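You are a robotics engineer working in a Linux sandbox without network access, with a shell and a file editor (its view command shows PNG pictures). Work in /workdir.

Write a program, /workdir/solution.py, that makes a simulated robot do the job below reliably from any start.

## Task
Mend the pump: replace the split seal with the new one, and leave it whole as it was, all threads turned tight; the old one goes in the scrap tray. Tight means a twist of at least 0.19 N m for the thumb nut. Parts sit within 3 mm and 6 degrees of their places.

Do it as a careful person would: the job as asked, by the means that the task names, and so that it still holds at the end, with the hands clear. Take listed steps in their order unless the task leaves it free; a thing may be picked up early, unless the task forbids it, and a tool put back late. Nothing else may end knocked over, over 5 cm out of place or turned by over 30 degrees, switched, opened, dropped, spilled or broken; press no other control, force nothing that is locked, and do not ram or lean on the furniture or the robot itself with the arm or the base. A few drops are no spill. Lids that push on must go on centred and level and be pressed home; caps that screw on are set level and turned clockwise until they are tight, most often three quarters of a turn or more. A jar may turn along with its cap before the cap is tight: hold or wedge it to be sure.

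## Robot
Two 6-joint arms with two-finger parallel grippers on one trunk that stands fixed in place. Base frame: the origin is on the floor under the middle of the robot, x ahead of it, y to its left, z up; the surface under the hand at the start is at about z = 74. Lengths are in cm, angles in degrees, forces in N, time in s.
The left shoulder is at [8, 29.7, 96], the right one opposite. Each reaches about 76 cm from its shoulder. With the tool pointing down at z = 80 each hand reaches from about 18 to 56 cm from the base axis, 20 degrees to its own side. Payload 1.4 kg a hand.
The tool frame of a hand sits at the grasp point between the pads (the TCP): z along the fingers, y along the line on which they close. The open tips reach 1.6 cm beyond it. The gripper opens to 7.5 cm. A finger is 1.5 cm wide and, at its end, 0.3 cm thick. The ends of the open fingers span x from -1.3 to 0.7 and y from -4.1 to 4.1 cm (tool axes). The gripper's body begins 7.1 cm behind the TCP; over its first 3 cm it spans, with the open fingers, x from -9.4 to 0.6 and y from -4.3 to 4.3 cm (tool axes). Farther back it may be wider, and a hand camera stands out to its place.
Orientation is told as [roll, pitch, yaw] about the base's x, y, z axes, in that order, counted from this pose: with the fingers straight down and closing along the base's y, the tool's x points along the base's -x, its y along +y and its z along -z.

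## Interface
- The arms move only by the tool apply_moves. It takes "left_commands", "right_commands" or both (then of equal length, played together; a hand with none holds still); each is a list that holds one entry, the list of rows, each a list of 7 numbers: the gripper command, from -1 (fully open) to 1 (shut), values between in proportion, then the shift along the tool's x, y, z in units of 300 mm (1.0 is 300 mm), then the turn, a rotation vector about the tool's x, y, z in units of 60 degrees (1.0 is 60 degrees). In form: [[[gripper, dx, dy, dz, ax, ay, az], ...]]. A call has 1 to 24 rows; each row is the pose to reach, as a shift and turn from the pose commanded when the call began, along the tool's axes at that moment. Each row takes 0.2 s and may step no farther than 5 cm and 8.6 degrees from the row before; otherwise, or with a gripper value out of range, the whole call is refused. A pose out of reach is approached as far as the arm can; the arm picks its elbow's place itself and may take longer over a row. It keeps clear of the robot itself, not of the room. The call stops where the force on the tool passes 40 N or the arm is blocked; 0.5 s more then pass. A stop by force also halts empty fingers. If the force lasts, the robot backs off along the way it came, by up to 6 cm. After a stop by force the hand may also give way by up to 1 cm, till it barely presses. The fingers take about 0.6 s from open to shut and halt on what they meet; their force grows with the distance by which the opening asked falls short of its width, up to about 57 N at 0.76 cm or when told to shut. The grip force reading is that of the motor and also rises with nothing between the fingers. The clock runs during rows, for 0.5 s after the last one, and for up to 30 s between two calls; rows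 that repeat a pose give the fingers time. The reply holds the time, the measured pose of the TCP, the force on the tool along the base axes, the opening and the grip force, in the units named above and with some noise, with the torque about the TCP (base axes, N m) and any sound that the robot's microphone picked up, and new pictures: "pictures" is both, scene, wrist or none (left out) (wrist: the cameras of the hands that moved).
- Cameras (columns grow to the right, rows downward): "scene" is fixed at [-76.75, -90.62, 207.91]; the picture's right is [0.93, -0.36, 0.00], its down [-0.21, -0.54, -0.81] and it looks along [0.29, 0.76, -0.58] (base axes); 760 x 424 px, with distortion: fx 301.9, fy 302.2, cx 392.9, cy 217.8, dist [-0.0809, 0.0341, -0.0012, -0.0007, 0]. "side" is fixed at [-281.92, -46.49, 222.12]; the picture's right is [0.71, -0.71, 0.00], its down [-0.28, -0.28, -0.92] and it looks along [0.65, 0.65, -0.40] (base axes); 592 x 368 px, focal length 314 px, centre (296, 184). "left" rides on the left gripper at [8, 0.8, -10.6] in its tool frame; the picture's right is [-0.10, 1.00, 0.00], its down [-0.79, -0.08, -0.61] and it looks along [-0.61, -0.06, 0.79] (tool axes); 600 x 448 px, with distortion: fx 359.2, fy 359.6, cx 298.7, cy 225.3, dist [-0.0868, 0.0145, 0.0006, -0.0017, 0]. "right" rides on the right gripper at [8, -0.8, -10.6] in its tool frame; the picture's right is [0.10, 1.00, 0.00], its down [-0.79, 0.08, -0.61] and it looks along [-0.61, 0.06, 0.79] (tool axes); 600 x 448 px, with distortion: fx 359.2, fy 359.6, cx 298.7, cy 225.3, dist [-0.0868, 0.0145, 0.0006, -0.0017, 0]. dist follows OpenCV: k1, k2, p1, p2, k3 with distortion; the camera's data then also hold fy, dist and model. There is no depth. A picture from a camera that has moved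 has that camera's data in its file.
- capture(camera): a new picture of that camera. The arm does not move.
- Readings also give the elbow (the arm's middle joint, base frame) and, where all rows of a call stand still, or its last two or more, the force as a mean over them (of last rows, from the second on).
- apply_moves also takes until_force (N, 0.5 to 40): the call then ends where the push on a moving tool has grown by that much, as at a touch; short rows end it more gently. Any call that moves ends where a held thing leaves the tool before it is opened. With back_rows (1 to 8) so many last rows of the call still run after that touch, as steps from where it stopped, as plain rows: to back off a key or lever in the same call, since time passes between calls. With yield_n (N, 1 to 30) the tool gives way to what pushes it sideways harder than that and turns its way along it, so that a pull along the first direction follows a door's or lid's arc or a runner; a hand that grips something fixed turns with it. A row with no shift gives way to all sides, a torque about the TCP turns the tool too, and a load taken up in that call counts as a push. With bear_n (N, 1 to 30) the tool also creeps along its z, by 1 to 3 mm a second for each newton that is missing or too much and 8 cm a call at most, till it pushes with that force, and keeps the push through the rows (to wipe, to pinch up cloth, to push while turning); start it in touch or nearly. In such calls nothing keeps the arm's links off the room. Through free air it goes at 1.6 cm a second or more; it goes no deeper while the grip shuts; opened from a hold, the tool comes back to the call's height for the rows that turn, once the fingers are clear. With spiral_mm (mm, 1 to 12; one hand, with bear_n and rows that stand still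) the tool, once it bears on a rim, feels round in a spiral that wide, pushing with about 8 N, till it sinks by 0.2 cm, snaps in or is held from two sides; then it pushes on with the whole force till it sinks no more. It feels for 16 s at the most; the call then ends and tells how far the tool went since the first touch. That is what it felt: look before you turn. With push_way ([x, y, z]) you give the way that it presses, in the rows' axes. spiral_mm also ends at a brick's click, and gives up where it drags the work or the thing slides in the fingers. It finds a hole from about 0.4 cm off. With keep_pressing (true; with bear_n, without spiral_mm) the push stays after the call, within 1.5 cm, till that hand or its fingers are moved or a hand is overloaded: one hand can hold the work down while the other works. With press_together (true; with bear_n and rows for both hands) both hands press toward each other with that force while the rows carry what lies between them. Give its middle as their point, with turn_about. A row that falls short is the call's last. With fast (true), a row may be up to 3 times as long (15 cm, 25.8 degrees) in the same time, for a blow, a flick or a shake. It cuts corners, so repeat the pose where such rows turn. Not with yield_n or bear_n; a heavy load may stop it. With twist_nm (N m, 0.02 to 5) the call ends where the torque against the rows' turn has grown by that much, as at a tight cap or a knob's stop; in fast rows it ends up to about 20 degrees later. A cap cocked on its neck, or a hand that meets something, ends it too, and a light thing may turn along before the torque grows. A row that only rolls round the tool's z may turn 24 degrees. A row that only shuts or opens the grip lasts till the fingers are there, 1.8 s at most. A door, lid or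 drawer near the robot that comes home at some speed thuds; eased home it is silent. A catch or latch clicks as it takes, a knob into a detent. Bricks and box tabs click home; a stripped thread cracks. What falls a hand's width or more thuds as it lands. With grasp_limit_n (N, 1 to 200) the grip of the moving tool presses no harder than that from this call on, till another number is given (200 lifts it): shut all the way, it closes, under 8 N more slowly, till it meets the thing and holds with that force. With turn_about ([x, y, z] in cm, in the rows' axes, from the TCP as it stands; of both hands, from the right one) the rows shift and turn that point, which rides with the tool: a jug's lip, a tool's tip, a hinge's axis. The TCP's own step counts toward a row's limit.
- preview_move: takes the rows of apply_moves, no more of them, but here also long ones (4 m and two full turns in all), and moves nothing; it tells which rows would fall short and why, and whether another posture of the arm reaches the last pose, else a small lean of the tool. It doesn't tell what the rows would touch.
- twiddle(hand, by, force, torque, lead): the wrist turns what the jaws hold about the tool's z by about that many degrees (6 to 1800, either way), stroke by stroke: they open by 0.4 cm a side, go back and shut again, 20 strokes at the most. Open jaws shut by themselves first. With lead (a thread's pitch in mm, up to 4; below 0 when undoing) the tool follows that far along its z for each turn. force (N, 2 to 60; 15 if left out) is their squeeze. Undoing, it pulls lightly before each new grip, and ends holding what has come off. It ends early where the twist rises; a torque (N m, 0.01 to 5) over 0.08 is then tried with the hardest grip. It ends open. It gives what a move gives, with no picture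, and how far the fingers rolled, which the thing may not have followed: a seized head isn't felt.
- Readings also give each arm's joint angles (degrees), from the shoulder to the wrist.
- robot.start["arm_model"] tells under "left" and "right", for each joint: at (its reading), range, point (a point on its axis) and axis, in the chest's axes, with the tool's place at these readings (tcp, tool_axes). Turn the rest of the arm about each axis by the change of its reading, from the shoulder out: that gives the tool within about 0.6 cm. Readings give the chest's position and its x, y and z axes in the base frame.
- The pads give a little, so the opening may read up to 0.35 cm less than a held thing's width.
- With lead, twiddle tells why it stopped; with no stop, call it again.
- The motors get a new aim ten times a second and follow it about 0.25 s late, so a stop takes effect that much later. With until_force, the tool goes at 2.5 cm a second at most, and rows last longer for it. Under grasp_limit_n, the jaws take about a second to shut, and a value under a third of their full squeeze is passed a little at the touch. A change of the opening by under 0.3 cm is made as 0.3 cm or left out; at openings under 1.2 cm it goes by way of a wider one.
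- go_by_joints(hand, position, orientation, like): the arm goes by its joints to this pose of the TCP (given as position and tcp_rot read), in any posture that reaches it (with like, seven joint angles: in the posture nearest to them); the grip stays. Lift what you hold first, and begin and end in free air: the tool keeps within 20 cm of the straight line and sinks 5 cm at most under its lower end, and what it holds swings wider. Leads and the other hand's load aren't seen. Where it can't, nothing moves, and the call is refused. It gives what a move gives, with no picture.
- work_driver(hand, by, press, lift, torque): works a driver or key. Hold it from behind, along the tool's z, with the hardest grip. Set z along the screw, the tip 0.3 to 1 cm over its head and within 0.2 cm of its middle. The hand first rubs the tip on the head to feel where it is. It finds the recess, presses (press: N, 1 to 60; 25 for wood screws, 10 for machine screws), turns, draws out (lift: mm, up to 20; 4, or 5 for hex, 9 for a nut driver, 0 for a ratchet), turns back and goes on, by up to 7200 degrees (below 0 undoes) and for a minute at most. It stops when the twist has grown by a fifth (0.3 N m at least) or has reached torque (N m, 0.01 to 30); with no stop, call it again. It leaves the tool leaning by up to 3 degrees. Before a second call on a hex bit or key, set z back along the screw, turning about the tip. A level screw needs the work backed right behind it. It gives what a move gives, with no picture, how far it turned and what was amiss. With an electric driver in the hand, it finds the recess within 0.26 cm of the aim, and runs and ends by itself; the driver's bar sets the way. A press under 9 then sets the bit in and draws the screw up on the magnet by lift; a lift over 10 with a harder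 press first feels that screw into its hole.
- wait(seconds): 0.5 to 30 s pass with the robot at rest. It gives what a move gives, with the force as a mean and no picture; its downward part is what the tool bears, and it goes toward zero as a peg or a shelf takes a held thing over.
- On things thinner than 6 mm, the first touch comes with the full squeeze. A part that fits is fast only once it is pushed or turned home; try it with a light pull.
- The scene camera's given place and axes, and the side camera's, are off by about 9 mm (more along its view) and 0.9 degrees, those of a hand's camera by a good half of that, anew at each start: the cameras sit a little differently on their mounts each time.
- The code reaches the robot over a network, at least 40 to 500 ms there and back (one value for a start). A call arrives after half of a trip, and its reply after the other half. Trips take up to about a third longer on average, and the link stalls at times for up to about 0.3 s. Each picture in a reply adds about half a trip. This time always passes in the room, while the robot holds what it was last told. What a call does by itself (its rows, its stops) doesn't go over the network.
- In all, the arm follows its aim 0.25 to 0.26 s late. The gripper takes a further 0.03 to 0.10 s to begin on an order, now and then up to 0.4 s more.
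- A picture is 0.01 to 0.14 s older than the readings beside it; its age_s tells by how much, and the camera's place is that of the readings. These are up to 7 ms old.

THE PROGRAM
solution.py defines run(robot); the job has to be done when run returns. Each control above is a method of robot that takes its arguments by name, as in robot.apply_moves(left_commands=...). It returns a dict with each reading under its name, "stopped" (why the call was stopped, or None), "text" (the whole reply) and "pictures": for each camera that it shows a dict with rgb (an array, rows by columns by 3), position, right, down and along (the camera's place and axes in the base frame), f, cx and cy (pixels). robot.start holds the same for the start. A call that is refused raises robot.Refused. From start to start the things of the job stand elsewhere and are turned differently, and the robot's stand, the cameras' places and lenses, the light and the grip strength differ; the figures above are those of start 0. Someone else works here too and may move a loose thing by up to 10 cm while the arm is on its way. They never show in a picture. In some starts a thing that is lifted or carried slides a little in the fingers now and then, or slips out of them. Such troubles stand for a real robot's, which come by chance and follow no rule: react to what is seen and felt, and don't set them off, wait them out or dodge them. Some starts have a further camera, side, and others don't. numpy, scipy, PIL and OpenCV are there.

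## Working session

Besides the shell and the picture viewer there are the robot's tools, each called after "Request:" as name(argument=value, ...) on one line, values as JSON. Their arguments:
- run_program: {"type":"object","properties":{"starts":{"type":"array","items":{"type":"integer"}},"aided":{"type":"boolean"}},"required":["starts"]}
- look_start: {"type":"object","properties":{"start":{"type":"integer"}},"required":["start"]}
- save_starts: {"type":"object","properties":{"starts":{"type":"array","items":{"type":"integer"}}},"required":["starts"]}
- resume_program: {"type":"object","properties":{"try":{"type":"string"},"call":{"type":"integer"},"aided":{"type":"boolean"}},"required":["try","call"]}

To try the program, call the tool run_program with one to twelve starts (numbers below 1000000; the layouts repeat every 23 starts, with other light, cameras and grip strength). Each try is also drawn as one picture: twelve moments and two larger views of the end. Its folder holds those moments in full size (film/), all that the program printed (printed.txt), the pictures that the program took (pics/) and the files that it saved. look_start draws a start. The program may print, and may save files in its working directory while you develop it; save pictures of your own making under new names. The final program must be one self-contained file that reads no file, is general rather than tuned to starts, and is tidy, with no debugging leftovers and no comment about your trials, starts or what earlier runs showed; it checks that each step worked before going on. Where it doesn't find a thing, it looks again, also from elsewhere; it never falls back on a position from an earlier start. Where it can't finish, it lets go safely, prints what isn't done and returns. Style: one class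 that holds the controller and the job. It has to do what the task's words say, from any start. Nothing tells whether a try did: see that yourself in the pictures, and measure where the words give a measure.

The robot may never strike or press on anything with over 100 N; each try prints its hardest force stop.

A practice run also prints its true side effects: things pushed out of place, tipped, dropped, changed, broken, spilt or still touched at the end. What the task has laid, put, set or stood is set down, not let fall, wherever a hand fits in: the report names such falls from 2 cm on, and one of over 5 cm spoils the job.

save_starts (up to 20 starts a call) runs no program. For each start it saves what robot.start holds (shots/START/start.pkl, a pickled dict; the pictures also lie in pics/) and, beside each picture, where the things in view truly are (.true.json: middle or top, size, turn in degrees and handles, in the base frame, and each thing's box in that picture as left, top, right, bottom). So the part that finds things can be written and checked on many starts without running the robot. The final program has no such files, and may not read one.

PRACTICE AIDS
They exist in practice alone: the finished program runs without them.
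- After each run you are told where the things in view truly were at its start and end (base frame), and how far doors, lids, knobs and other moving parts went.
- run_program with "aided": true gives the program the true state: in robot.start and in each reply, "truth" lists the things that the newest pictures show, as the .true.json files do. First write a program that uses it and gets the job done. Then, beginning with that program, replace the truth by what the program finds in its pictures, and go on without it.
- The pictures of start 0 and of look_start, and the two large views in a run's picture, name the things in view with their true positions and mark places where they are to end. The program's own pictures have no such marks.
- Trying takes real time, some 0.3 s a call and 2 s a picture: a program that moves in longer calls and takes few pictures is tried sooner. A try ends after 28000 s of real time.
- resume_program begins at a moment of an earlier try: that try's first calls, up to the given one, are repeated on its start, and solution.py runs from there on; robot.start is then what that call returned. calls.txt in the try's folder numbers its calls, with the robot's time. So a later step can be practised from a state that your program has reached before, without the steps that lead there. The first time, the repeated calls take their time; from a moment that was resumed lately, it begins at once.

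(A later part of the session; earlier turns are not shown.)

```bash
cd /workdir/dev && cat p9_dev.py full.py mk.sh ed.py; echo ------; cat e_rock.py; echo -----; cat show.py off.py; ls
```

```text
# ======================= development only =======================
import pickle, os, sys, base64, zlib, time, traceback
np.set_printoptions(precision=2, suppress=True, linewidth=200)
_fit_edges = fit_edges
FITS = []; LOG = []
def fit_edges(view, edges_from, place, prior, *a):
    f = _fit_edges(view, edges_from, place, prior, *a)
    pose = place(f.step); E = unmasked(view, pose, edges_from(inv(pose)[:3, 3])) if f.count else []
    if len(E):
        uv, n = project_edges(view, pose, E); f.uv = uv; f.q = match_edges(view, uv, n, 1.)[2]
    FITS.append((view, f))
    return f
def describe(T):
    r = Rotation.from_matrix(T[:3, :3] @ np.diag([-1., 1, -1])).as_euler('xyz', degrees=True)
    return '%s yaw %.1f tilt %.1f roll %.1f' % (T[:3, 3], r[2], -r[1], r[0])
class Proxy:
    def __init__(s, robot): s.r = robot; s.n = 0; s.start = robot.start; s.Refused = robot.Refused; s.truth = robot.start.get('truth')
    def __getattr__(s, k):
        f = getattr(s.r, k)
        def g(*a, **kw):
            s.n += 1; r = f(*a, **kw); s.truth = r.get('truth', s.truth)
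            LOG.append((k, kw, {x: v for x, v in r.items() if x not in ('pictures', 'truth', 'text')}))
            if r.get('stopped'): print('   [call %d stopped: %s]' % (s.n, r['stopped']))
            extra = [l for l in r.get('text', '').split('\n') if not l.startswith(('left_', 'right_', 'time_s', 'chest', 'taken', 'left joints allow', 'right joints allow', 'stops so far', 'stopped in'))]
            if extra: print('   [call %d] %s' % (s.n, ' | '.join(extra)))
            return r
        return g
class Dev(PumpMender):
    VERBOSE = False; PARTS = False; done = 0
    def __init__(self, robot):
        robot = Proxy(robot); self.k = 0; self.views = []; self.reg = ''
        if not globals().get('STATE'):
            super().__init__(robot)
        else:
            self.__dict__.update(pickle.loads(zlib.decompress(base64.b64decode(STATE))))
            self.robot = robot; robot.n = self.calls
            self.old_seal.shape = self.new_seal.shape = SEAL; self.yoke.shape, self.tray.shape = YOKE, TRAY
            for nut in self.nuts: nut.shape = NUT
            self.barrel.shape = BARREL
            if 'left_position' in robot.start: self.readings = robot.start
    def plan(self):
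        self.steps = super().plan()[self.done:getattr(self, 'until', None)]
        return self.steps
    def attempt(self, *a):
        self.fails = 0
        r = super().attempt(*a); self.done += 1
        return r
    def advance(self, part, place):
        self.checkpoint(); self.true(); return super().advance(part, place)
    def tighten(self, nut):
        self.checkpoint(); r = super().tighten(nut); print('   turned', r); self.true(); return r
    def back_off(self):
        self.fails += 1; self.total = getattr(self, 'total', 0) + 1
        if self.fails > 2 or self.total > 7: raise RuntimeError('dev limit')
        self.true(); return super().back_off()
    def checkpoint(self):
        self.calls = self.robot.n
        d = {k: v for k, v in self.__dict__.items() if k not in ('robot', 'views', 'steps', 'until')}
        d['readings'] = {k: v for k, v in d['readings'].items() if k not in ('pictures', 'truth')}
        open('state_%d.txt' % self.calls, 'w').write(base64.b64encode(zlib.compress(pickle.dumps(d))).decode())
    def snapshot(self):
        self.flush(); v = super().snapshot(); self.k += 1; v.k = self.k; self.views.append(v); self.reg = ''
        v.meta = dict(read=self.arm.read, angles=self.arm.angles, width=self.arm.width, call=self.robot.n, arm=self.arm.name, travel=self.arm.travel, mount=self.arm.mount, truth=self.robot.truth, bench=self.bench)
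        return v
    def flush(self, log=False):
        for v in self.views:
            fits = [f for w, f in FITS if w.rgb is v.rgb]
            if len(fits) > 3: fits = [f for f in fits if getattr(f, 'show', 0)] + sorted([f for f in fits if not getattr(f, 'show', 0)], key=lambda f: -f.quality * min(f.count, 60))[:1]
            d = {k: x for k, x in vars(v).items() if k not in ('du', 'dv', 'free', 'rgb')}
            d['png'] = cv2.imencode('.png', v.rgb)[1]; d['fits'] = [(f.uv, f.q, f.quality) for f in fits if hasattr(f, 'uv')]
            pickle.dump(d, open('v%03d.pkl' % v.k, 'wb'))
        self.views = []; FITS.clear(); sys.stdout.flush()
        if log: pickle.dump(({x: v for x, v in self.robot.start.items() if x != 'pictures'}, LOG), open('log.pkl', 'wb'))
    def register(self, view, doubt=2):
        view.meta.update(tool0=self.tool(), cov0=self.error(self.arm, self.arm.angles)[1], bench=self.bench, pump=BLOCK + self.shapes('pump'), others=self.shapes('loose', 'board') + self.held_shape())
        ok = super().register(view, doubt); f = FITS[-1][1]; f.show = 1
        view.meta['reg'] = (ok, f.quality, f.count, f.step)
        self.reg = '%s%.2f/%d' % ('r' if ok else 'X', f.quality, f.count)
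        if self.VERBOSE or (not ok and f.count >= 150) or norm(f.step[:3]) > .5: print('  v%d reg %s q %.2f n %d step %s' % (view.k, ok, f.quality, f.count, f.step))
        return ok
    def say(self, tag):
        R, h = self.readings, self.arm.name
        print(tag, describe(self.tool()), 'w', R[h + '_gripper_width'], R[h + '_gripper_force'], 'F', R[h + '_contact_force'], 'T', R[h + '_wrist_torque'], 'sl', self.arm.command - self.arm.angles, 't', R['time_s'])
    def true(self, *names):
        if self.robot.truth: print('     truth', '; '.join('%s %s%s%s' % (t['name'].replace('pump ', '').replace('thumb ', '').replace('valve ', '').replace(' seal', '')[:5], ','.join('%g' % x for x in np.subtract(t['centre'], self.origin()).round(1) + 0), ' y%d' % t.get('yaw', 0) if t['name'][-4:] in ('yoke', 'lock') else '', ' t%d' % t['tilt'] if t.get('tilt') else '') for t in self.robot.truth if any(n in t['name'] for n in names or ('seal', 'nut', 'yoke', 'cyl', 'piston', 'block')) and 'centre' in t))
    def origin(self):
        for t in self.robot.truth or []:
            if t['name'] == 'valve block': self.org = np.array([*t['centre'][:2], 74.8])
        return getattr(self, 'org', np.zeros(3))
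    def note(self, tag, values):
        if tag.startswith('>>'): print(tag, 'call', self.robot.n, 't', self.readings['time_s'], self.arm.name)
        else: print('   ', tag, ' '.join('%g' % x for x in np.round(values, 2) + 0), 'Fz', self.readings[self.arm.name + '_contact_force'][2], 'w', self.arm.width, 'v%d' % self.k, self.reg)
def run(robot):
    out = sys.stdout; sys.stdout = open('log.txt', 'w')
    d = Dev(robot)
    try:
        d.mend()
    except Exception:
        print(traceback.format_exc()); print(traceback.format_exc()[-600:], file=out)
    finally:
        d.true(); d.flush(True); sys.stdout.close(); sys.stdout = out
        print(' | '.join(l.strip()[:70] for l in open('log.txt') if l.startswith(('Setback', 'Not done', 'The pump')))[-500:])
#!/bin/bash
# mk.sh experiment.py [state file]
cd /workdir
{ cat dev/p1_geom.py dev/p2_ctl.py; [ -f dev/p3_job.py ] && cat dev/p3_job.py; cat dev/p9_dev.py; [ -n "$2" ] && echo "STATE = '$(cat $2)'"; cat $1; } > solution.py
python3 -m py_compile solution.py
def edit(path, *pairs):
    s = open(path).read()
    for a, b in pairs:
        assert s.count(a) == 1, (path, s.count(a), a)
        s = s.replace(a, b)
    open(path, 'w').write(s)
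def replace_def(path, name, text):
    import re
    s = open(path).read()
    m = re.search(r'^( *)def %s\(.*?(?=\n\n\1(def |# ---)|\n\n\n|\Z)' % name, s, re.S | re.M)
    assert m, name
    s = s[:m.start()] + text.strip('\n') + s[m.end():]
    open(path, 'w').write(s)
P1, P2, P3, P9 = ('/workdir/dev/%s.py' % n for n in ('p1_geom', 'p2_ctl', 'p3_job', 'p9_dev'))
------
def run(robot):
    d = Dev(robot); seal = d.old_seal
    d.note = lambda *a: None
    def show(tag):
        v = d.look(True); R = d.readings
        f = d.fit_part(v, seal, frame((0, 0, max(3.2, seal.pose[2, 3]))), spread(.08, .08, .3, 4, 4, 1)); seal.pose = frame((0, 0, f.pose[2, 3]))
        s = [t for t in d.robot.truth if t['name'] == 'split seal'][0]; b = [t for t in d.robot.truth if t['name'] == 'valve block'][0]
        r = Rotation.from_matrix(d.tool()[:3, :3] @ inv(attitude(-90, 22.5))).as_rotvec(degrees=True)
        print(tag, 'seal', gap(f.pose, np.eye(4))[2:5], 'true', round(s['centre'][2] - 75.3, 2), s['tilt'], 'blk', b['centre'], b['yaw'], b['tilt'], 'pad', d.pad(), r.round(1), 'w', d.arm.width, 'Fz', R['left_contact_force'][2])
        return s['centre'][2] - 75.3
    try:
        d.reach_onto(SEAL_GRIP, -90, SEAL_TILT, 6.4, (12, 5, 1.5))
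        h = 3.2
        for top, opening in ((3.95, 4.5), (5.1, 4.8)):
            tilt = SEAL_TILT if h < 3.8 else 20
            d.move(grasp_at((0, -0.55, 4.3) if h < 3.8 else (0, -0.3, h + 0.65), -90, tilt), pace=0.7, touching=True)
            d.look(True)
            d.grip(seal, 40, opening)
            show('grip'); y = d.pad()[1]
            for k in range(14):
                F, th = (4, 4, 4, 4, 4, 4, 6, 6, 6, 6, 8, 8, 8, 8)[k], (4, 4, 7, 7, 7, 7, 7, 7, 7, 7, 7, 7, 7, 7)[k] * (-1) ** k
                c = np.array([0, 0, seal.pose[2, 3] + .5])
                goal = frame(c, rot((0, th, 0))) @ frame(-c) @ grasp_at((0, y, d.pad()[2]), -90, tilt)
                try: d.follow([waypoint(d.aim(goal), push=F)] * 3, touching=True)
                except Setback as e: print(e)
                h = show('  F%d th%d' % (F, th))
                if h > top: break
            if top > 5: break
            d.follow([waypoint(d.aim(grasp_at((0, y, d.pad()[2]), -90, tilt)))] * 3, touching=True)
            d.release('loose', 6.2)
            h = show('free')
    finally:
        d.flush(True)
-----
import sys,pickle,numpy as np,cv2,glob
# show.py run cols scale crop(u0,u1,v0,v1|all) ids... ; rotated upright
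run,cols,sc,crop=sys.argv[1],int(sys.argv[2]),float(sys.argv[3]),sys.argv[4]
ids=[]
for a in sys.argv[5:]:
    ids+=list(range(int(a.split('-')[0]),int(a.split('-')[1])+1)) if '-' in a else [int(a)]
u0,u1,v0,v1=(0,600,0,448) if crop=='all' else map(int,crop.split(','))
ims=[]
for k in ids:
    try: d=pickle.load(open(f'runs/{run}/v{k:03d}.pkl','rb'))
    except FileNotFoundError: continue
    im=cv2.resize(np.ascontiguousarray(cv2.imdecode(d['png'],1)[v0:v1,u0:u1,::-1]),None,fx=sc,fy=sc,interpolation=cv2.INTER_CUBIC if sc>1 else cv2.INTER_AREA)
    import os
    for uv,q,Q in ([] if os.environ.get('RAW') else d['fits']):
        for p,a in zip(uv,q):
            x,y=((p-(u0,v0)+.5)*sc-.5).round().astype(int)
            if 0<=x<im.shape[1] and 0<=y<im.shape[0]: im[y:y+1+(sc>1.5),x:x+1+(sc>1.5)]=(0,255,0) if a>.3 else (0,0,255)
    im=np.ascontiguousarray(im[::-1,::-1]);cv2.putText(im,str(k),(3,14),0,.5,(0,255,255),1);ims.append(im)
while len(ims)%cols: ims.append(ims[0]*0)
cv2.imwrite('pics/s.png',np.vstack([np.hstack(ims[i:i+cols]) for i in range(0,len(ims),cols)]))
import sys,pickle,zlib,base64,glob
exec(open('/workdir/dev/p1_geom.py').read()); exec(open('/workdir/dev/p2_ctl.py').read()+open('/workdir/dev/p3_job.py').read())
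np.set_printoptions(precision=2,suppress=True,linewidth=200)
def load(run,k):
    d=pickle.load(open(f'/workdir/runs/{run}/v{k:03d}.pkl','rb'))
    v=make_view(dict(rgb=cv2.imdecode(d['png'],1),f=d['focal'][0],fy=d['focal'][1],cx=d['centre'][0],cy=d['centre'][1],dist=d['dist']))
    v.meta=d['meta']; v.pose=d.get('pose'); v.k=k
    if 'mount' in v.meta: mask_hand(v,v.meta['mount'],v.meta['width']); v.tool=v.pose@inv(v.meta['mount'])
    return v
an3.py
an3b.py
an4.py
an5.py
an6.py
an7.py
ba.py
base.py
e1.py
e10.py
e11.py
e12.py
e13.py
e14.py
e15.py
e16.py
e17.py
e18.py
e19.py
e2.py
e20.py
e21.py
e22.py
e23.py
e24.py
e25.py
e3.py
e4.py
e5.py
e6.py
e7.py
e8.py
e9.py
e_pull.py
e_rock.py
ed.py
full.py
kin.py
mk.sh
off.py
ov.py
p1_geom.py
p1_v3.py
p1_v4.py
p2_ctl.py
p2_old.py
p2_v2.py
p2_v3.py
p2_v4.py
p3_job.py
p3_v3.py
p3_v4.py
p9_dev.py
poses0.pkl
reach.py
reach2.py
reach3.py
sheet.py
show.py
t_mount.py
vis.py
zoom.py
```

```bash
cd /workdir/runs && for s in 0 2 4; do echo "=== $s"; awk '/>> new seal: board -> pump/{p=1} p' 032_start$s/log.txt | cut -c1-210 | head -75; done
```

```text
=== 0
>> new seal: board -> pump call 178 t 317.4 left
    locate new seal 2.55 -13.83 0.03 0.04 -0.07 -0.02 0.85 146 Fz 0.7 w 7.34 v76 X0.53/23
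    locate new seal 2.38 -14.03 0.18 -0.11 -0.19 -0.03 0.84 144 Fz -0.9 w 7.34 v77 X0.42/122
    pick -0.12 0.06 -1.32 Fz -0.9 w 7.34 v77 X0.42/122
    locate new seal 2.31 -14.06 0.06 -0.04 0 -0.02 0.84 143 Fz 1.3 w 7.34 v78 X0.45/119
    pick -0.2 0.38 -0.15 Fz 1.3 w 7.34 v78 X0.45/119
    locate new seal 2.27 -14.06 0.04 -0.08 -0.01 -0.02 0.84 143 Fz 3.1 w 7.34 v79 X0.45/119
    pick -0.14 0.36 -0.01 Fz 3.1 w 7.34 v79 X0.45/119
    locate new seal 2.34 -14.06 0.18 -0.12 -0.08 -0.03 0.84 143 Fz -0.8 w 7.34 v80 X0.45/119
    pick -0.14 0.36 -0.01 Fz -0.8 w 7.34 v80 X0.45/119
    held 2.39 -15.01 2.83 -0.45 -0.33 -29.5 0.88 Fz -0.3 w 4.87 v81 X0.42/68
     truth new 4.3,-14.2,3.2; cylin -8.2,12.8,3.2; pisto -8.2,12.8,5.6 t1; yoke 0.9,16.8,0.5 y-90; block 0,0,7 y-81
>> new seal: hand -> pump call 191 t 330.7 left
    sits 19.93 0.61 0 1.1 Fz -0.3 w 4.87 v81 X0.42/68
    held -0.37 -0.11 15.41 -0.5 0.42 -90.13 0.89 Fz 1.2 w 4.87 v82 r0.56/271
    sits 19.8 0.6 0 1.11 Fz 1.2 w 4.87 v82 r0.56/271
    held -0.1 0.24 8.92 0.21 0.57 -90.06 0.77 Fz 0.9 w 4.87 v83 r0.48/292
    sits 19.95 0.62 -0.01 1.1 Fz 0.9 w 4.87 v83 r0.48/292
    held -0.09 0.07 6 0.53 0.55 -89.51 0.74 Fz 1.5 w 4.87 v84 r0.49/236
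    line 0.43 -0.16 0 1 Fz 1.5 w 4.87 v84 r0.49/236
    held -0.03 -0.11 6.08 0.77 0.28 -89.52 0.73 Fz -1.0 w 4.87 v85 r0.53/242
    line 0.4 0.01 0 1.08 Fz -1.0 w 4.87 v85 r0.53/242
    held 0.17 -0.03 6.08 1.51 0.38 -89.42 0.71 Fz 0.2 w 4.87 v86 r0.55/243
    line 0.19 -0.07 0 1.08 Fz 0.2 w 4.87 v86 r0.55/243
    held 0.25 -0.11 6.1 1.45 0.3 -89.21 0.75 Fz -0.8 w 4.87 v87 r0.59/248
    line 0.12 0 0 1.1 Fz -0.8 w 4.87 v87 r0.59/248
    held 0.36 -0.09 6.13 1.62 0.14 -89.05 0.72 Fz 0.2 w 4.87 v88 r0.62/245
    line 0.02 -0.01 0 1.13 Fz 0.2 w 4.87 v88 r0.62/245
    held -0.06 -0.12 5.24 1.92 1.83 -89 0.67 Fz 0.8 w 4.87 v89 r0.51/241
    held -0.05 -0.13 5.24 2.04 1.94 -88.98 0.67 Fz 3.2 w 4.87 v90 r0.51/239
    held -0.03 -0.13 5.03 6.34 2.57 -88.32 0.64 Fz 5.4 w 4.93 v91 r0.52/218
    sits 23.69 0.61 -0.02 0.86 Fz -4.5 w 4.96 v91 r0.52/218
    held 0.01 -0.01 5.2 8.7 4.77 -88.91 0.64 Fz -8.1 w 4.93 v92 r0.54/224
    line 0.07 -0.16 0 0.2 Fz -8.1 w 4.93 v92 r0.54/224
    held -0.03 -0.22 5.17 8.36 4.35 -88.98 0.66 Fz -4.7 w 4.9 v93 r0.56/230
    line 0.09 0.05 0 0.17 Fz -4.7 w 4.9 v93 r0.56/230
    held -0.05 -0.31 5.16 7.88 4.24 -88.97 0.65 Fz -3.8 w 4.9 v94 r0.57/227
    line 0.1 0.14 0 0.16 Fz -3.8 w 4.9 v94 r0.57/227
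    held -0.05 -0.32 5.17 8.32 4.65 -88.73 0.67 Fz -4.9 w 4.9 v95 r0.54/226
    line 0.11 0.15 0 0.17 Fz -4.9 w 4.9 v95 r0.54/226
    held -0.05 -0.33 5.19 8.86 5.76 -88.61 0.65 Fz -4.4 w 4.9 v96 r0.50/227
    line 0.12 0.16 0 0.19 Fz -4.4 w 4.9 v96 r0.50/227
   [call 223 stopped: stopped in row 2 (left hand): the held thing left the tool; the commanded pose is now the measured one]
Setback: stopped in row 2 (left hand): the held thing left the tool; the commanded pose is now the measured one.
     truth new 0.3,-0.5,6.2 t9; cylin -8.2,12.8,3.2; pisto -8.2,12.8,5.6 t1; yoke 0.9,16.8,0.5 y-90; split -8.8,-9.4,0.5; block 0,0,7 y-81
    held 0.54 -0.14 16.7 10.35 5.65 -88.22 0.84 Fz -1.2 w 4.87 v98 r0.56/237
     truth new 0.5,-0.2,16.9 t10; cylin -8.2,12.8,3.2; pisto -8.2,12.8,5.6 t1; yoke 0.9,16.8,0.5 y-90; split -8.8,-9.4,0.5; block 0,0,7 y-81
>> new seal: hand -> pump call 226 t 361.4 left
    sits 33.09 0.39 0.03 1.49 Fz -1.2 w 4.87 v98 r0.56/237
    held -2.5 -14.12 2.09 -0.01 0.39 27.24 0.89 Fz 0.4 w 4.87 v99 r0.53/356
    locate new seal -1.91 -14.49 0.03 -0.27 0.38 27.08 0.88 144 Fz -1.9 w 6.66 v100 r0.55/375
     truth new 0.2,-14.6,0.5; cylin -8.2,12.8,3.2; pisto -8.2,12.8,5.6 t1; yoke 0.9,16.8,0.5 y-90; split -8.8,-9.4,0.5; block 0,0,7 y-81
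>> new seal: board -> pump call 233 t 373.6 left
    locate new seal -1.73 -14.72 0.14 0.26 -0.07 27.07 0.89 145 Fz 0.3 w 7.25 v101 X0.56/40
    locate new seal -1.86 -14.9 0.13 0.23 -0.08 27.07 0.88 144 Fz 1.2 w 7.25 v102 X0.51/57
    pick -0.1 0.2 -1.43 Fz 1.2 w 7.25 v102 X0.51/57
    locate new seal -1.95 -14.96 0.15 0.2 -0.12 27.07 0.87 143 Fz 0.5 w 7.25 v103 X0.47/71
    pick 0.02 0.29 -0.03 Fz 0.5 w 7.25 v103 X0.47/71
    locate new seal -1.84 -14.94 0.28 0.1 -0.07 27.07 0.86 143 Fz -0.6 w 7.25 v104 X0.45/71
    pick 0.04 0.29 -0.02 Fz -0.6 w 7.25 v104 X0.45/71
    locate new seal -1.88 -14.86 0.12 0.28 -0.03 27.07 0.87 143 Fz 0.6 w 7.25 v105 X0.49/66
    pick -0.13 0.46 -0.31 Fz 0.6 w 7.25 v105 X0.49/66
    held -1.86 -15.47 2.68 0.07 -0.52 -63.7 0.86 Fz -1.8 w 4.87 v106 X0.00/0
     truth new 0.3,-15.2,2.8 t1; cylin -8.2,12.8,3.2; pisto -8.2,12.8,5.6 t1; yoke 0.9,16.8,0.5 y-90; block 0,0,7 y-81
>> new seal: hand -> pump call 246 t 387.2 left
    sits 21.2 1.03 0.01 1.34 Fz -1.8 w 4.87 v106 X0.00/0
    held -2.14 -14.44 2.62 0.03 0.13 -63.47 0.84 Fz -1.1 w 4.87 v107 X0.59/36
    locate new seal -2.11 -14.52 0.27 0.11 -0.07 -63.46 0.88 146 Fz -1.4 w 6.66 v108 X0.00/0
     truth new -0.2,-14.3,0.5; cylin -8.2,12.8,3.2; pisto -8.2,12.8,5.6 t1; yoke 0.9,16.8,0.5 y-90; block 0,0,7 y-81
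>> new seal: board -> pump call 253 t 394.4 left
  v109 reg False q 0.56 n 119 step [ 0.34  0.23 -0.32 -0.96  0.07 -0.17]
    locate new seal -2.26 -14.44 0.12 0.08 0.15 -63.46 0.87 145 Fz 1.2 w 7.28 v109 X0.56/119
  v110 reg False q 0.46 n 109 step [ 0.34  0.23 -0.36  0.38  0.07  0.54]
    locate new seal -2.28 -14.47 0.1 0.03 0.13 -63.46 0.87 144 Fz 1.2 w 7.28 v110 X0.46/109
    pick 0.03 0.19 -1.4 Fz 1.2 w 7.28 v110 X0.46/109
=== 2
>> new seal: board -> pump call 207 t 382.8 left
    locate new seal 5.78 -14.01 0.07 0.15 -0.13 0 0.89 142 Fz 1.2 w 7.36 v91 X0.49/67
    locate new seal 5.81 -14.03 0.1 0.06 -0.13 0 0.89 140 Fz 0.7 w 7.36 v92 X0.42/77
    pick 0.06 -0.04 -1.32 Fz 0.7 w 7.36 v92 X0.42/77
    locate new seal 5.79 -14.02 0.07 0.05 0.09 0 0.87 138 Fz 3.1 w 7.33 v93 X0.48/94
    pick 0.15 -0.09 -0.09 Fz 3.1 w 7.33 v93 X0.48/94
    held 5.55 -13.98 2.62 -0.19 0.31 -19.16 0.85 Fz -2.3 w 4.88 v94 X0.34/59
     truth new 6.8,-13.6,2.8; cylin -7.6,12.6,3.2; pisto -7.6,12.6,6 t1; yoke 2,16.6,0.5 y-90; nut -7.8,26.4,0.8; nut -8.2,20.4,0.8; split -9.5,-8.4,0.5; block 0,0,7 y-86
>> new seal: hand -> pump call 216 t 394.2 left
    sits 29.8 0.3 0.01 1.17 Fz -2.3 w 4.88 v94 X0.34/59
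    held -2.22 -14.35 2.11 -0.17 0.41 -10.51 0.87 Fz 0.0 w 4.88 v95 r0.42/229
    locate new seal -1.61 -14.13 0.06 0.12 0.28 -9.97 0.88 143 Fz -0.6 w 6.73 v96 r0.51/261
     truth new -0.7,-14.2,0.5; cylin -7.6,12.6,3.2; pisto -7.6,12.6,6 t1; yoke 2,16.6,0.5 y-90; nut -7.8,26.4,0.8; nut -8.2,20.4,0.8; split -9.5,-8.4,0.5; block 0,0,7 y-86
>> new seal: board -> pump call 223 t 402.5 left
    locate new seal -1.69 -14.08 0.01 0.2 0.05 -9.98 0.87 146 Fz 0.9 w 7.33 v97 X0.48/122
    locate new seal -1.86 -14.24 -0.02 0.19 0.1 -9.98 0.87 144 Fz 1.1 w 7.33 v98 X0.44/125
    pick -0.17 -0.16 -1.45 Fz 1.1 w 7.33 v98 X0.44/125
  v99 reg False q 0.44 n 118 step [ 0.45  0.03 -0.25  0.37  0.25 -0.37]
    locate new seal -1.89 -14.3 -0.01 0.14 0 -9.98 0.87 144 Fz 4.4 w 7.33 v99 X0.44/118
    pick -0.12 -0.19 -0.03 Fz 4.4 w 7.33 v99 X0.44/118
    held -1.88 -13.91 2.41 -0.28 0.32 -54.56 0.87 Fz -1.6 w 4.85 v100 X0.44/131
     truth new -0.8,-14,2.8; cylin -7.6,12.6,3.2; pisto -7.6,12.6,6 t1; yoke 2,16.6,0.5 y-90; nut -7.8,26.4,0.8; nut -8.2,20.4,0.8; split -9.5,-8.4,0.5; block 0,0,7 y-86
>> new seal: hand -> pump call 232 t 412.5 left
    sits 19.69 0.28 0.02 0.95 Fz -1.6 w 4.85 v100 X0.44/131
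    held 0.27 0.15 15.49 -0.08 0.18 -90.13 0.88 Fz 1.2 w 4.85 v101 r0.58/308
    sits 19.73 0.31 0.01 0.92 Fz 1.2 w 4.85 v101 r0.58/308
    held 0.1 0.14 9.04 -0.04 0.38 -89.8 0.73 Fz 0.6 w 4.85 v102 r0.48/315
    sits 19.83 0.32 0.01 0.92 Fz 0.6 w 4.85 v102 r0.48/315
    held 0.14 -0.02 5.97 0.19 0.49 -89.91 0.71 Fz 0.7 w 4.85 v103 r0.52/274
    line 0.17 -0.13 0 0.97 Fz 0.7 w 4.85 v103 r0.52/274
    held 0.3 -0.16 6.14 -0.07 -0.14 -89.83 0.69 Fz -0.4 w 4.85 v104 r0.52/277
    line 0.06 -0.01 0 1.14 Fz -0.4 w 4.85 v104 r0.52/277
    held 0.05 -0.07 4.85 4.29 7.17 -89.66 0.63 Fz 0.3 w 4.85 v105 r0.56/274
    new seal 0.07 0.01 4.81 3.57 7.32 -89.68 0.1 Fz -0.5 w 6.24 v106 r0.54/312
Setback: the new seal is not seen on the pump.
     truth new 0.2,-0.4,5 t31; cylin -7.6,12.6,3.2; pisto -7.6,12.6,6 t1; yoke 2,16.6,0.5 y-90; nut -7.8,26.4,0.8; nut -8.2,20.4,0.8; split -9.5,-8.4,0.5; block 0,0,7 y-86
     truth new 0.2,-0.4,5 t31; cylin -7.6,12.6,3.2; pisto -7.6,12.6,6 t1; yoke 2,16.6,0.5 y-90; nut -7.8,26.4,0.8; nut -8.2,20.4,0.8; split -9.5,-8.4,0.5; block 0,0,7 y-86
>> new seal: None -> pump call 247 t 430.4 left
    on pump new seal -0.08 -0.16 4.56 26.28 12.39 -2.33 0.35 119 Fz 0.3 w 7.42 v108 r0.64/673
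    spot new seal 4.02 -1.15 -0.19 0.02 0.04 0 0.3 52 Fz 0.3 w 7.42 v108 r0.64/673
    on pump new seal 0.17 -0.27 4.57 24.77 17.01 2.43 0.7 106 Fz -1.2 w 7.42 v109 r0.59/628
     truth new 0.2,-0.4,5 t31; cylin -7.6,12.6,3.2; pisto -7.6,12.6,6 t1; yoke 2,16.6,0.5 y-90; nut -7.8,26.4,0.8; nut -8.2,20.4,0.8; split -9.5,-8.4,0.5; block 0,0,7 y-86
>> new seal: loose -> pump call 251 t 437.0 left
    new seal 0.09 -0.14 4.56 25.2 15.78 2.58 0.64 Fz 1.8 w 4.12 v113 r0.50/299
    new seal 0 0.02 3.55 0.73 0.61 0 0.07 Fz 6.8 w 4.12 v114 r0.47/270
Setback: the new seal is not seen on the pump.
     truth new 0.2,-0.4,4.9 t29; cylin -7.6,12.6,3.2; pisto -7.6,12.6,6 t1; yoke 2,16.6,0.5 y-90; nut -7.8,26.4,0.8; nut -8.2,20.4,0.8; split -9.5,-8.4,0.5; block 0,0,7 y-86
     truth new 0.3,-0.4,4.9 t29; cylin -7.6,12.6,3.2; pisto -7.6,12.6,6 t1; yoke 2,16.6,0.5 y-90; nut -7.8,26.4,0.8; nut -8.2,20.4,0.8; split -9.5,-8.4,0.5; block 0,0,7 y-86
>> new seal: None -> pump call 264 t 451.0 left
    on pump new seal 0.31 -0.31 4.3 24.71 16.84 -3.16 0.37 117 Fz 0.8 w 7.49 v116 r0.65/673
    spot new seal  Fz 0.8 w 7.49 v116 r0.65/673
    on pump new seal 0.17 -0.28 4.53 24.22 15.8 2.45 0.68 107 Fz -1.1 w 7.49 v117 r0.60/626
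     truth new 0.3,-0.4,4.9 t29; cylin -7.6,12.6,3.2; pisto -7.6,12.6,6 t1; yoke 2,16.6,0.5 y-90; nut -7.8,26.4,0.8; nut -8.2,20.4,0.8; split -9.5,-8.4,0.5; block 0,0,7 y-86
>> new seal: loose -> pump call 268 t 457.8 left
    new seal 0.12 -0.14 4.53 25.02 13.81 2.7 0.59 Fz 3.9 w 4.12 v121 r0.49/300
    new seal -0.01 -0.01 3.58 0.81 0.1 0 0.08 Fz 7.6 w 4.12 v122 r0.46/271
Setback: the new seal is not seen on the pump.
Traceback (most recent call last):
  File "solution.py", line 1658, in run
    d.mend()
    ~~~~~~^^
  File "solution.py", line 1545, in mend
    self.attempt(*steps[0][1:])
    ~~~~~~~~~~~~^^^^^^^^^^^^^^^
  File "solution.py", line 1607, in attempt
    r = super().attempt(*a); self.done += 1
  File "solution.py", line 1523, in attempt
    self.back_off()
    ~~~~~~~~~~~~~^^
  File "solution.py", line 1615, in back_off
    if self.fails > 2 or self.total > 7: raise RuntimeError('dev limit')
                                         ^^^^^^^^^^^^^^^^^^^^^^^^^^^^^^^
RuntimeError: dev limit

     truth new 0.3,-0.4,4.9 t28; cylin -7.6,12.6,3.2; pisto -7.6,12.6,6 t1; yoke 2,16.6,0.5 y-90; nut -7.8,26.4,0.8; nut -8.2,20.4,0.8; split -9.5,-8.4,0.5; block 0,0,7 y-86
=== 4
>> new seal: board -> pump call 185 t 358.0 left
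    locate new seal 13.46 -2.78 0.27 -0.04 -0.03 0 0.86 142 Fz 0.8 w 7.24 v79 X0.92/16
    locate new seal 13.4 -2.76 0.27 -0.07 0.1 0 0.86 143 Fz 0.6 w 7.24 v80 X0.00/0
    pick 0.1 0.07 -1.37 Fz 0.6 w 7.24 v80 X0.00/0
    locate new seal 13.39 -2.94 0.25 -0.08 0.02 0 0.86 142 Fz 2.8 w 7.24 v81 X0.00/0
    pick -0.03 0.06 -0.07 Fz 2.8 w 7.24 v81 X0.00/0
    held 13.48 -3.41 2.96 -0.33 0.44 28.63 0.79 Fz -1.5 w 4.87 v82 X0.00/0
     truth new 13.8,-5.3,3; cylin -6.3,12.1,3.2; pisto -6.3,12,5.9 t1; yoke 3.1,16.1,0.5 y-90; nut -6.8,26,0.8; nut -6.8,20.2,0.8; split -10.4,-7.8,0.5; block 0,0,7 y-91
>> new seal: hand -> pump call 194 t 370.5 left
    sits 20.11 0.48 0 1.12 Fz -1.5 w 4.87 v82 X0.00/0
    held 0.07 -0.53 15.61 -0.15 -0.34 -89.92 0.79 Fz 2.0 w 4.87 v83 r0.52/275
    sits 20.09 0.49 0 1.11 Fz 2.0 w 4.87 v83 r0.52/275
    held -0.14 -0.34 9.03 0.23 0.36 -90.17 0.71 Fz 1.1 w 4.87 v84 r0.51/261
    sits 20.35 0.52 0 1.09 Fz 1.1 w 4.87 v84 r0.51/261
    held -0.08 -0.37 6.04 0.32 0.55 -90.34 0.65 Fz 0.7 w 4.87 v85 r0.47/221
    line 0.51 0.24 0 1.04 Fz 0.7 w 4.87 v85 r0.47/221
    held 0.47 -0.35 6.06 2.31 0.13 -90.1 0.67 Fz -0.6 w 4.87 v86 r0.50/228
    line -0.04 0.23 0 1.06 Fz -0.6 w 4.87 v86 r0.50/228
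    held 0.22 -0.19 6.05 2.67 1.22 -90.08 0.68 Fz 0.3 w 4.87 v87 r0.59/214
    line 0.21 0.06 0 1.05 Fz 0.3 w 4.87 v87 r0.59/214
    held 0.39 -0.39 6.04 3.24 0.75 -90.09 0.64 Fz -1.1 w 4.87 v88 r0.53/229
    line 0.03 0.26 0 1.04 Fz -1.1 w 4.87 v88 r0.53/229
    held 0.17 -0.28 6.04 3.43 1.89 -90.3 0.69 Fz -0.5 w 4.87 v89 r0.55/220
    line 0.26 0.15 0 1.04 Fz -0.5 w 4.87 v89 r0.55/220
    held 0.52 -0.49 6.07 4.39 1.31 -89.95 0.65 Fz -0.4 w 4.87 v90 r0.51/230
    line -0.09 0.35 0 1.07 Fz -0.4 w 4.87 v90 r0.51/230
    held 0.41 -0.39 6.08 4.99 2 -89.99 0.67 Fz -0.4 w 4.87 v91 r0.54/223
    line 0.02 0.25 0 1.08 Fz -0.4 w 4.87 v91 r0.54/223
    held 0.26 -0.3 6.1 5.39 2.8 -89.81 0.68 Fz -0.9 w 4.87 v92 r0.54/219
    line 0.19 0.16 0 1.1 Fz -0.9 w 4.87 v92 r0.54/219
    held -0.04 -0.38 4.89 12.37 11.19 -89.05 0.73 Fz 1.1 w 5.04 v93 r0.56/194
   [call 218 stopped: stopped in row 5 (left hand): the held thing left the tool; the commanded pose is now the measured one]
Setback: stopped in row 5 (left hand): the held thing left the tool; the commanded pose is now the measured one.
     truth new 0.3,-0.7,5.9 t13; cylin -6.3,12.1,3.2; pisto -6.3,12,5.9 t1; yoke 3.1,16.1,0.5 y-90; nut -6.8,26,0.8; nut -6.8,20.2,0.8; split -10.4,-7.8,0.5; block 0,0,7 y-91
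    held 0.19 -0.75 16.89 12.44 9.83 -88.72 0.82 Fz -1.3 w 4.87 v95 r0.58/277
     truth new 0.1,-0.9,17 t14; cylin -6.3,12.1,3.2; pisto -6.3,12,5.9 t1; yoke 3.1,16.1,0.5 y-90; nut -6.8,26,0.8; nut -6.8,20.2,0.8; split -10.4,-7.8,0.5; block 0,0,7 y-91
>> new seal: hand -> pump call 221 t 400.6 left
    sits 28.89 0.31 0 1.34 Fz -1.3 w 4.87 v95 r0.58/277
    held -2.19 -14.26 2.19 -0.71 0.18 41.86 0.85 Fz 1.5 w 4.87 v96 r0.51/267
    locate new seal -2.09 -14.03 0.13 -0.68 0.47 41.85 0.86 143 Fz -2.0 w 6.75 v97 r0.49/321
     truth new -2.7,-14.2,0.5; cylin -6.3,12.1,3.2; pisto -6.3,12,5.9 t1; yoke 3.1,16.1,0.5 y-90; nut -6.8,26,0.8; nut -6.8,20.2,0.8; split -10.4,-7.8,0.5; block 0,0,7 y-91
>> new seal: board -> pump call 229 t 414.4 left
    locate new seal -2.14 -14.47 0.12 0.35 0.06 41.85 0.87 144 Fz 0.2 w 7.35 v98 X0.46/81
    locate new seal -2.27 -14.64 0.09 0.44 0 41.85 0.86 143 Fz 1.1 w 7.35 v99 X0.45/80
    pick -0.25 -0.11 -1.52 Fz 1.1 w 7.35 v99 X0.45/80
    locate new seal -2.16 -14.6 0.21 0.42 0.06 41.85 0.86 142 Fz 5.5 w 7.35 v100 X0.43/78
    pick 0.08 0.12 -0.07 Fz 5.5 w 7.35 v100 X0.43/78
    held -2.17 -14.45 2.6 0 -0.24 -63.82 0.87 Fz -1.3 w 4.87 v101 X0.46/72
     truth new -2.8,-14.2,3; cylin -6.4,12.1,3.2; pisto -6.3,12,5.9 t1; yoke 3.1,16.1,0.5 y-90; nut -6.8,26,0.8; nut -6.8,20.2,0.8; split -10.4,-7.8,0.5; block 0,0,7 y-91
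>> new seal: hand -> pump call 238 t 426.8 left
    sits 20.12 0.36 0.01 1.07 Fz -1.3 w 4.87 v101 X0.46/72
    held 0.11 0.06 15.74 0.17 -0.64 -89.95 0.86 Fz 1.2 w 4.87 v102 r0.55/291
    sits 20.16 0.37 0.01 1.06 Fz 1.2 w 4.87 v102 r0.55/291
    held -0.08 0.07 9.09 0.25 0.37 -89.67 0.72 Fz 1.4 w 4.87 v103 r0.53/262
    sits 20.23 0.39 0 1.05 Fz 1.4 w 4.87 v103 r0.53/262
    held -0.04 -0.01 6.05 0.82 0.68 -89.67 0.74 Fz 2.0 w 4.87 v104 r0.51/189
    line 0.48 -0.11 0 1.05 Fz 2.0 w 4.87 v104 r0.51/189
    held 0.17 -0.13 6.07 1.56 0.25 -89.91 0.72 Fz -0.4 w 4.87 v105 r0.49/222
    line 0.27 0.01 0 1.07 Fz -0.4 w 4.87 v105 r0.49/222
    held 0.52 -0.3 6.07 2.42 -0.5 -89.49 0.67 Fz -0.6 w 4.87 v106 r0.52/228
    line -0.08 0.18 0 1.07 Fz -0.6 w 4.87 v106 r0.52/228
    held 0.33 -0.3 6.1 2.28 0.25 -89.58 0.69 Fz -0.8 w 4.87 v107 r0.48/225
    line 0.12 0.17 0 1.1 Fz -0.8 w 4.87 v107 r0.48/225
    held 0.52 -0.42 6.09 2.91 -0.16 -89.56 0.67 Fz -0.9 w 4.87 v108 r0.52/228
    line -0.08 0.29 0 1.09 Fz -0.9 w 4.87 v108 r0.52/228
    held 0.29 -0.41 6.08 3.61 0.85 -89.74 0.71 Fz -0.6 w 4.87 v109 r0.55/226
    line 0.15 0.27 0 1.08 Fz -0.6 w 4.87 v109 r0.55/226
    held 0.53 -0.43 6.09 4.55 0.59 -89.72 0.69 Fz -1.0 w 4.87 v110 r0.54/231
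    line -0.08 0.3 0 1.09 Fz -1.0 w 4.87 v110 r0.54/231
    held 0.2 -0.4 6.08 4.66 1.74 -89.54 0.72 Fz -1.0 w 4.87 v111 r0.53/219
    line 0.24 0.26 0 1.08 Fz -1.0 w 4.87 v111 r0.53/219
    held -0.04 -0.27 5.1 6.98 5.77 -89.02 0.69 Fz 0.8 w 4.87 v112 r0.55/192
    held 0.02 -0.2 5.12 10.15 6.3 -88.61 0.54 Fz 2.3 w 5.0 v113 r0.53/194
    held 0.01 -0.29 5.02 10.56 6.54 -88.56 0.67 Fz 14.3 w 5.08 v114 r0.56/193
    sits 26.05 0.49 -0.01 0.91 Fz -7.7 w 5.08 v114 r0.56/193
```

```bash
cd /workdir/runs && cat 033_start4/printed.txt | cut -c1-220 | head -40
```

```text
grip seal [ 3.26 -0.16  0.19] true 3.2 0 blk [44.0, 16.0, 81.8] -90.0 0 pad [ 0.02 -0.71  4.8 ] [-0.3 -0.3  0.1] w 5.04 Fz -0.1
  F4 th4 seal [3.4  0.56 3.61] true 3.4 4 blk [44.0, 16.0, 81.8] -90.0 0 pad [ 0.1  -0.69  4.97] [ 0.5  3.4 -0.1] w 5.04 Fz -3.2
  F4 th-4 seal [ 3.46  0.15 -2.75] true 3.4 4 blk [44.0, 16.0, 81.8] -90.0 0 pad [-0.01 -0.72  4.98] [ 0.3 -4.1  0.4] w 5.04 Fz -2.9
  F4 th7 seal [3.52 0.66 5.98] true 3.5 7 blk [44.0, 16.0, 81.8] -90.0 0 pad [ 0.12 -0.71  5.1 ] [ 0.7  6.5 -0.2] w 5.04 Fz -4.7
  F4 th-7 seal [ 3.62  0.31 -6.17] true 3.5 7 blk [44.0, 16.0, 81.8] -90.0 0 pad [-0.1  -0.71  5.16] [ 0.3 -7.1  0.2] w 5.04 Fz -5.6
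  F4 th7 seal [3.72 0.62 5.73] true 3.7 6 blk [44.0, 16.0, 81.8] -90.0 0 pad [ 0.11 -0.73  5.31] [ 0.5  6.3 -0.1] w 5.04 Fz -3.3
  F4 th-7 seal [ 3.87 -0.91 -7.16] true 3.8 7 blk [44.0, 16.0, 81.8] -90.0 0 pad [-0.1 -0.7  5.4] [ 0.3 -7.4  0.5] w 5.0 Fz -7.8
  F6 th7 seal [ 4.13 -0.85  5.72] true 4.1 7 blk [44.0, 16.0, 81.8] -90.0 0 pad [ 0.12 -0.72  5.72] [0.9 6.6 0.2] w 5.0 Fz -5.7
free seal [4.12 0.19 0.25] true 4.1 0 blk [44.0, 16.0, 81.8] -90.0 0 pad [ 0.04 -0.76  5.71] [ 0.3 -0.   0.2] w 6.23 Fz -1.5
grip seal [4.11 0.27 0.21] true 4.1 0 blk [44.0, 16.0, 81.8] -90.0 0 pad [ 0.   -0.55  5.06] [ 2.2 -0.3 -0.1] w 5.11 Fz 0.3
  F4 th4 seal [4.16 0.87 3.77] true 4.2 4 blk [44.0, 16.0, 81.8] -90.0 0 pad [ 0.02 -0.55  5.1 ] [ 2.8  3.4 -0.4] w 5.11 Fz -4.0
  F4 th-4 seal [ 4.22  0.92 -3.77] true 4.2 3 blk [44.0, 16.0, 81.8] -90.0 0 pad [-0.02 -0.55  5.15] [ 2.6 -4.1  0.2] w 5.11 Fz -4.2
  F4 th7 seal [4.33 1.45 6.28] true 4.3 7 blk [44.0, 16.0, 81.8] -90.0 0 pad [ 0.04 -0.56  5.28] [ 3.2  6.3 -0.2] w 5.11 Fz -4.6
  F4 th-7 seal [ 4.44  1.57 -6.57] true 4.3 6 blk [44.0, 16.0, 81.8] -90.0 0 pad [-0.07 -0.56  5.35] [ 3.1 -7.   0.4] w 5.11 Fz -4.8
  F4 th7 seal [ 4.59 -0.49  2.57] true 4.6 2 blk [44.0, 16.0, 81.8] -90.0 0 pad [ 0.05 -0.55  5.8 ] [ 3.3  6.6 -0.2] w 4.97 Fz -4.3
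  F4 th-7 seal [ 4.59 -0.74 -0.58] true 4.6 2 blk [44.0, 16.0, 81.8] -90.0 0 pad [-0.08 -0.56  6.17] [ 2.7 -7.4  0.6] w 4.93 Fz -2.0
   [call 176 stopped: stopped in row 5 (left hand): the held thing left the tool; the commanded pose is now the measured one]
stopped in row 5 (left hand): the held thing left the tool; the commanded pose is now the measured one
  F6 th7 seal [ 4.72 -5.64 -0.94] true 4.6 1 blk [44.0, 16.0, 81.8] -90.0 0 pad [ 0.85 -1.45  8.14] [ 1.1  4.6 -0.3] w 4.72 Fz -0.2
  F6 th-7 seal [ 4.87 -4.3  -0.37] true 4.6 1 blk [44.0, 16.0, 81.8] -90.0 0 pad [ 1.34 -1.43 10.05] [  1.  -11.1   0.7] w 4.72 Fz 0.9
  F6 th7 seal [ 4.86 -1.88  1.98] true 4.6 1 blk [44.0, 16.0, 81.8] -90.0 0 pad [ 0.72 -1.16 11.5 ] [ 1.2  5.7 -0.1] w 4.72 Fz 0.0
  F6 th-7 seal [4.91 1.78 0.9 ] true 4.6 1 blk [44.0, 16.0, 81.8] -90.0 0 pad [ 0.67 -1.39 13.52] [  1.  -10.8   0.2] w 4.72 Fz -0.3
  F8 th7 seal [ 4.9  -4.94  0.1 ] true 4.6 1 blk [44.0, 16.0, 81.8] -90.0 0 pad [ 1.04 -1.21 15.67] [0.9 5.3 0.1] w 4.72 Fz -0.6
  F8 th-7 seal [ 4.99 -0.82  0.46] true 4.6 1 blk [44.0, 16.0, 81.8] -90.0 0 pad [ 0.48 -1.43 18.28] [  0.5 -12.6   0.3] w 4.72 Fz 0.1
  F8 th7 seal [ 5.03  1.35 -0.71] true 4.6 1 blk [44.0, 16.0, 81.8] -90.0 0 pad [ 1.35 -1.07 20.41] [0.9 5.4 0.4] w 4.72 Fz -1.4
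  F8 th-7 seal [ 5.06 -0.2   1.19] true 4.6 1 blk [44.0, 16.0, 81.8] -90.0 0 pad [-0.38 -1.32 22.82] [  0.4 -12.4   0.3] w 4.72 Fz 1.4
```

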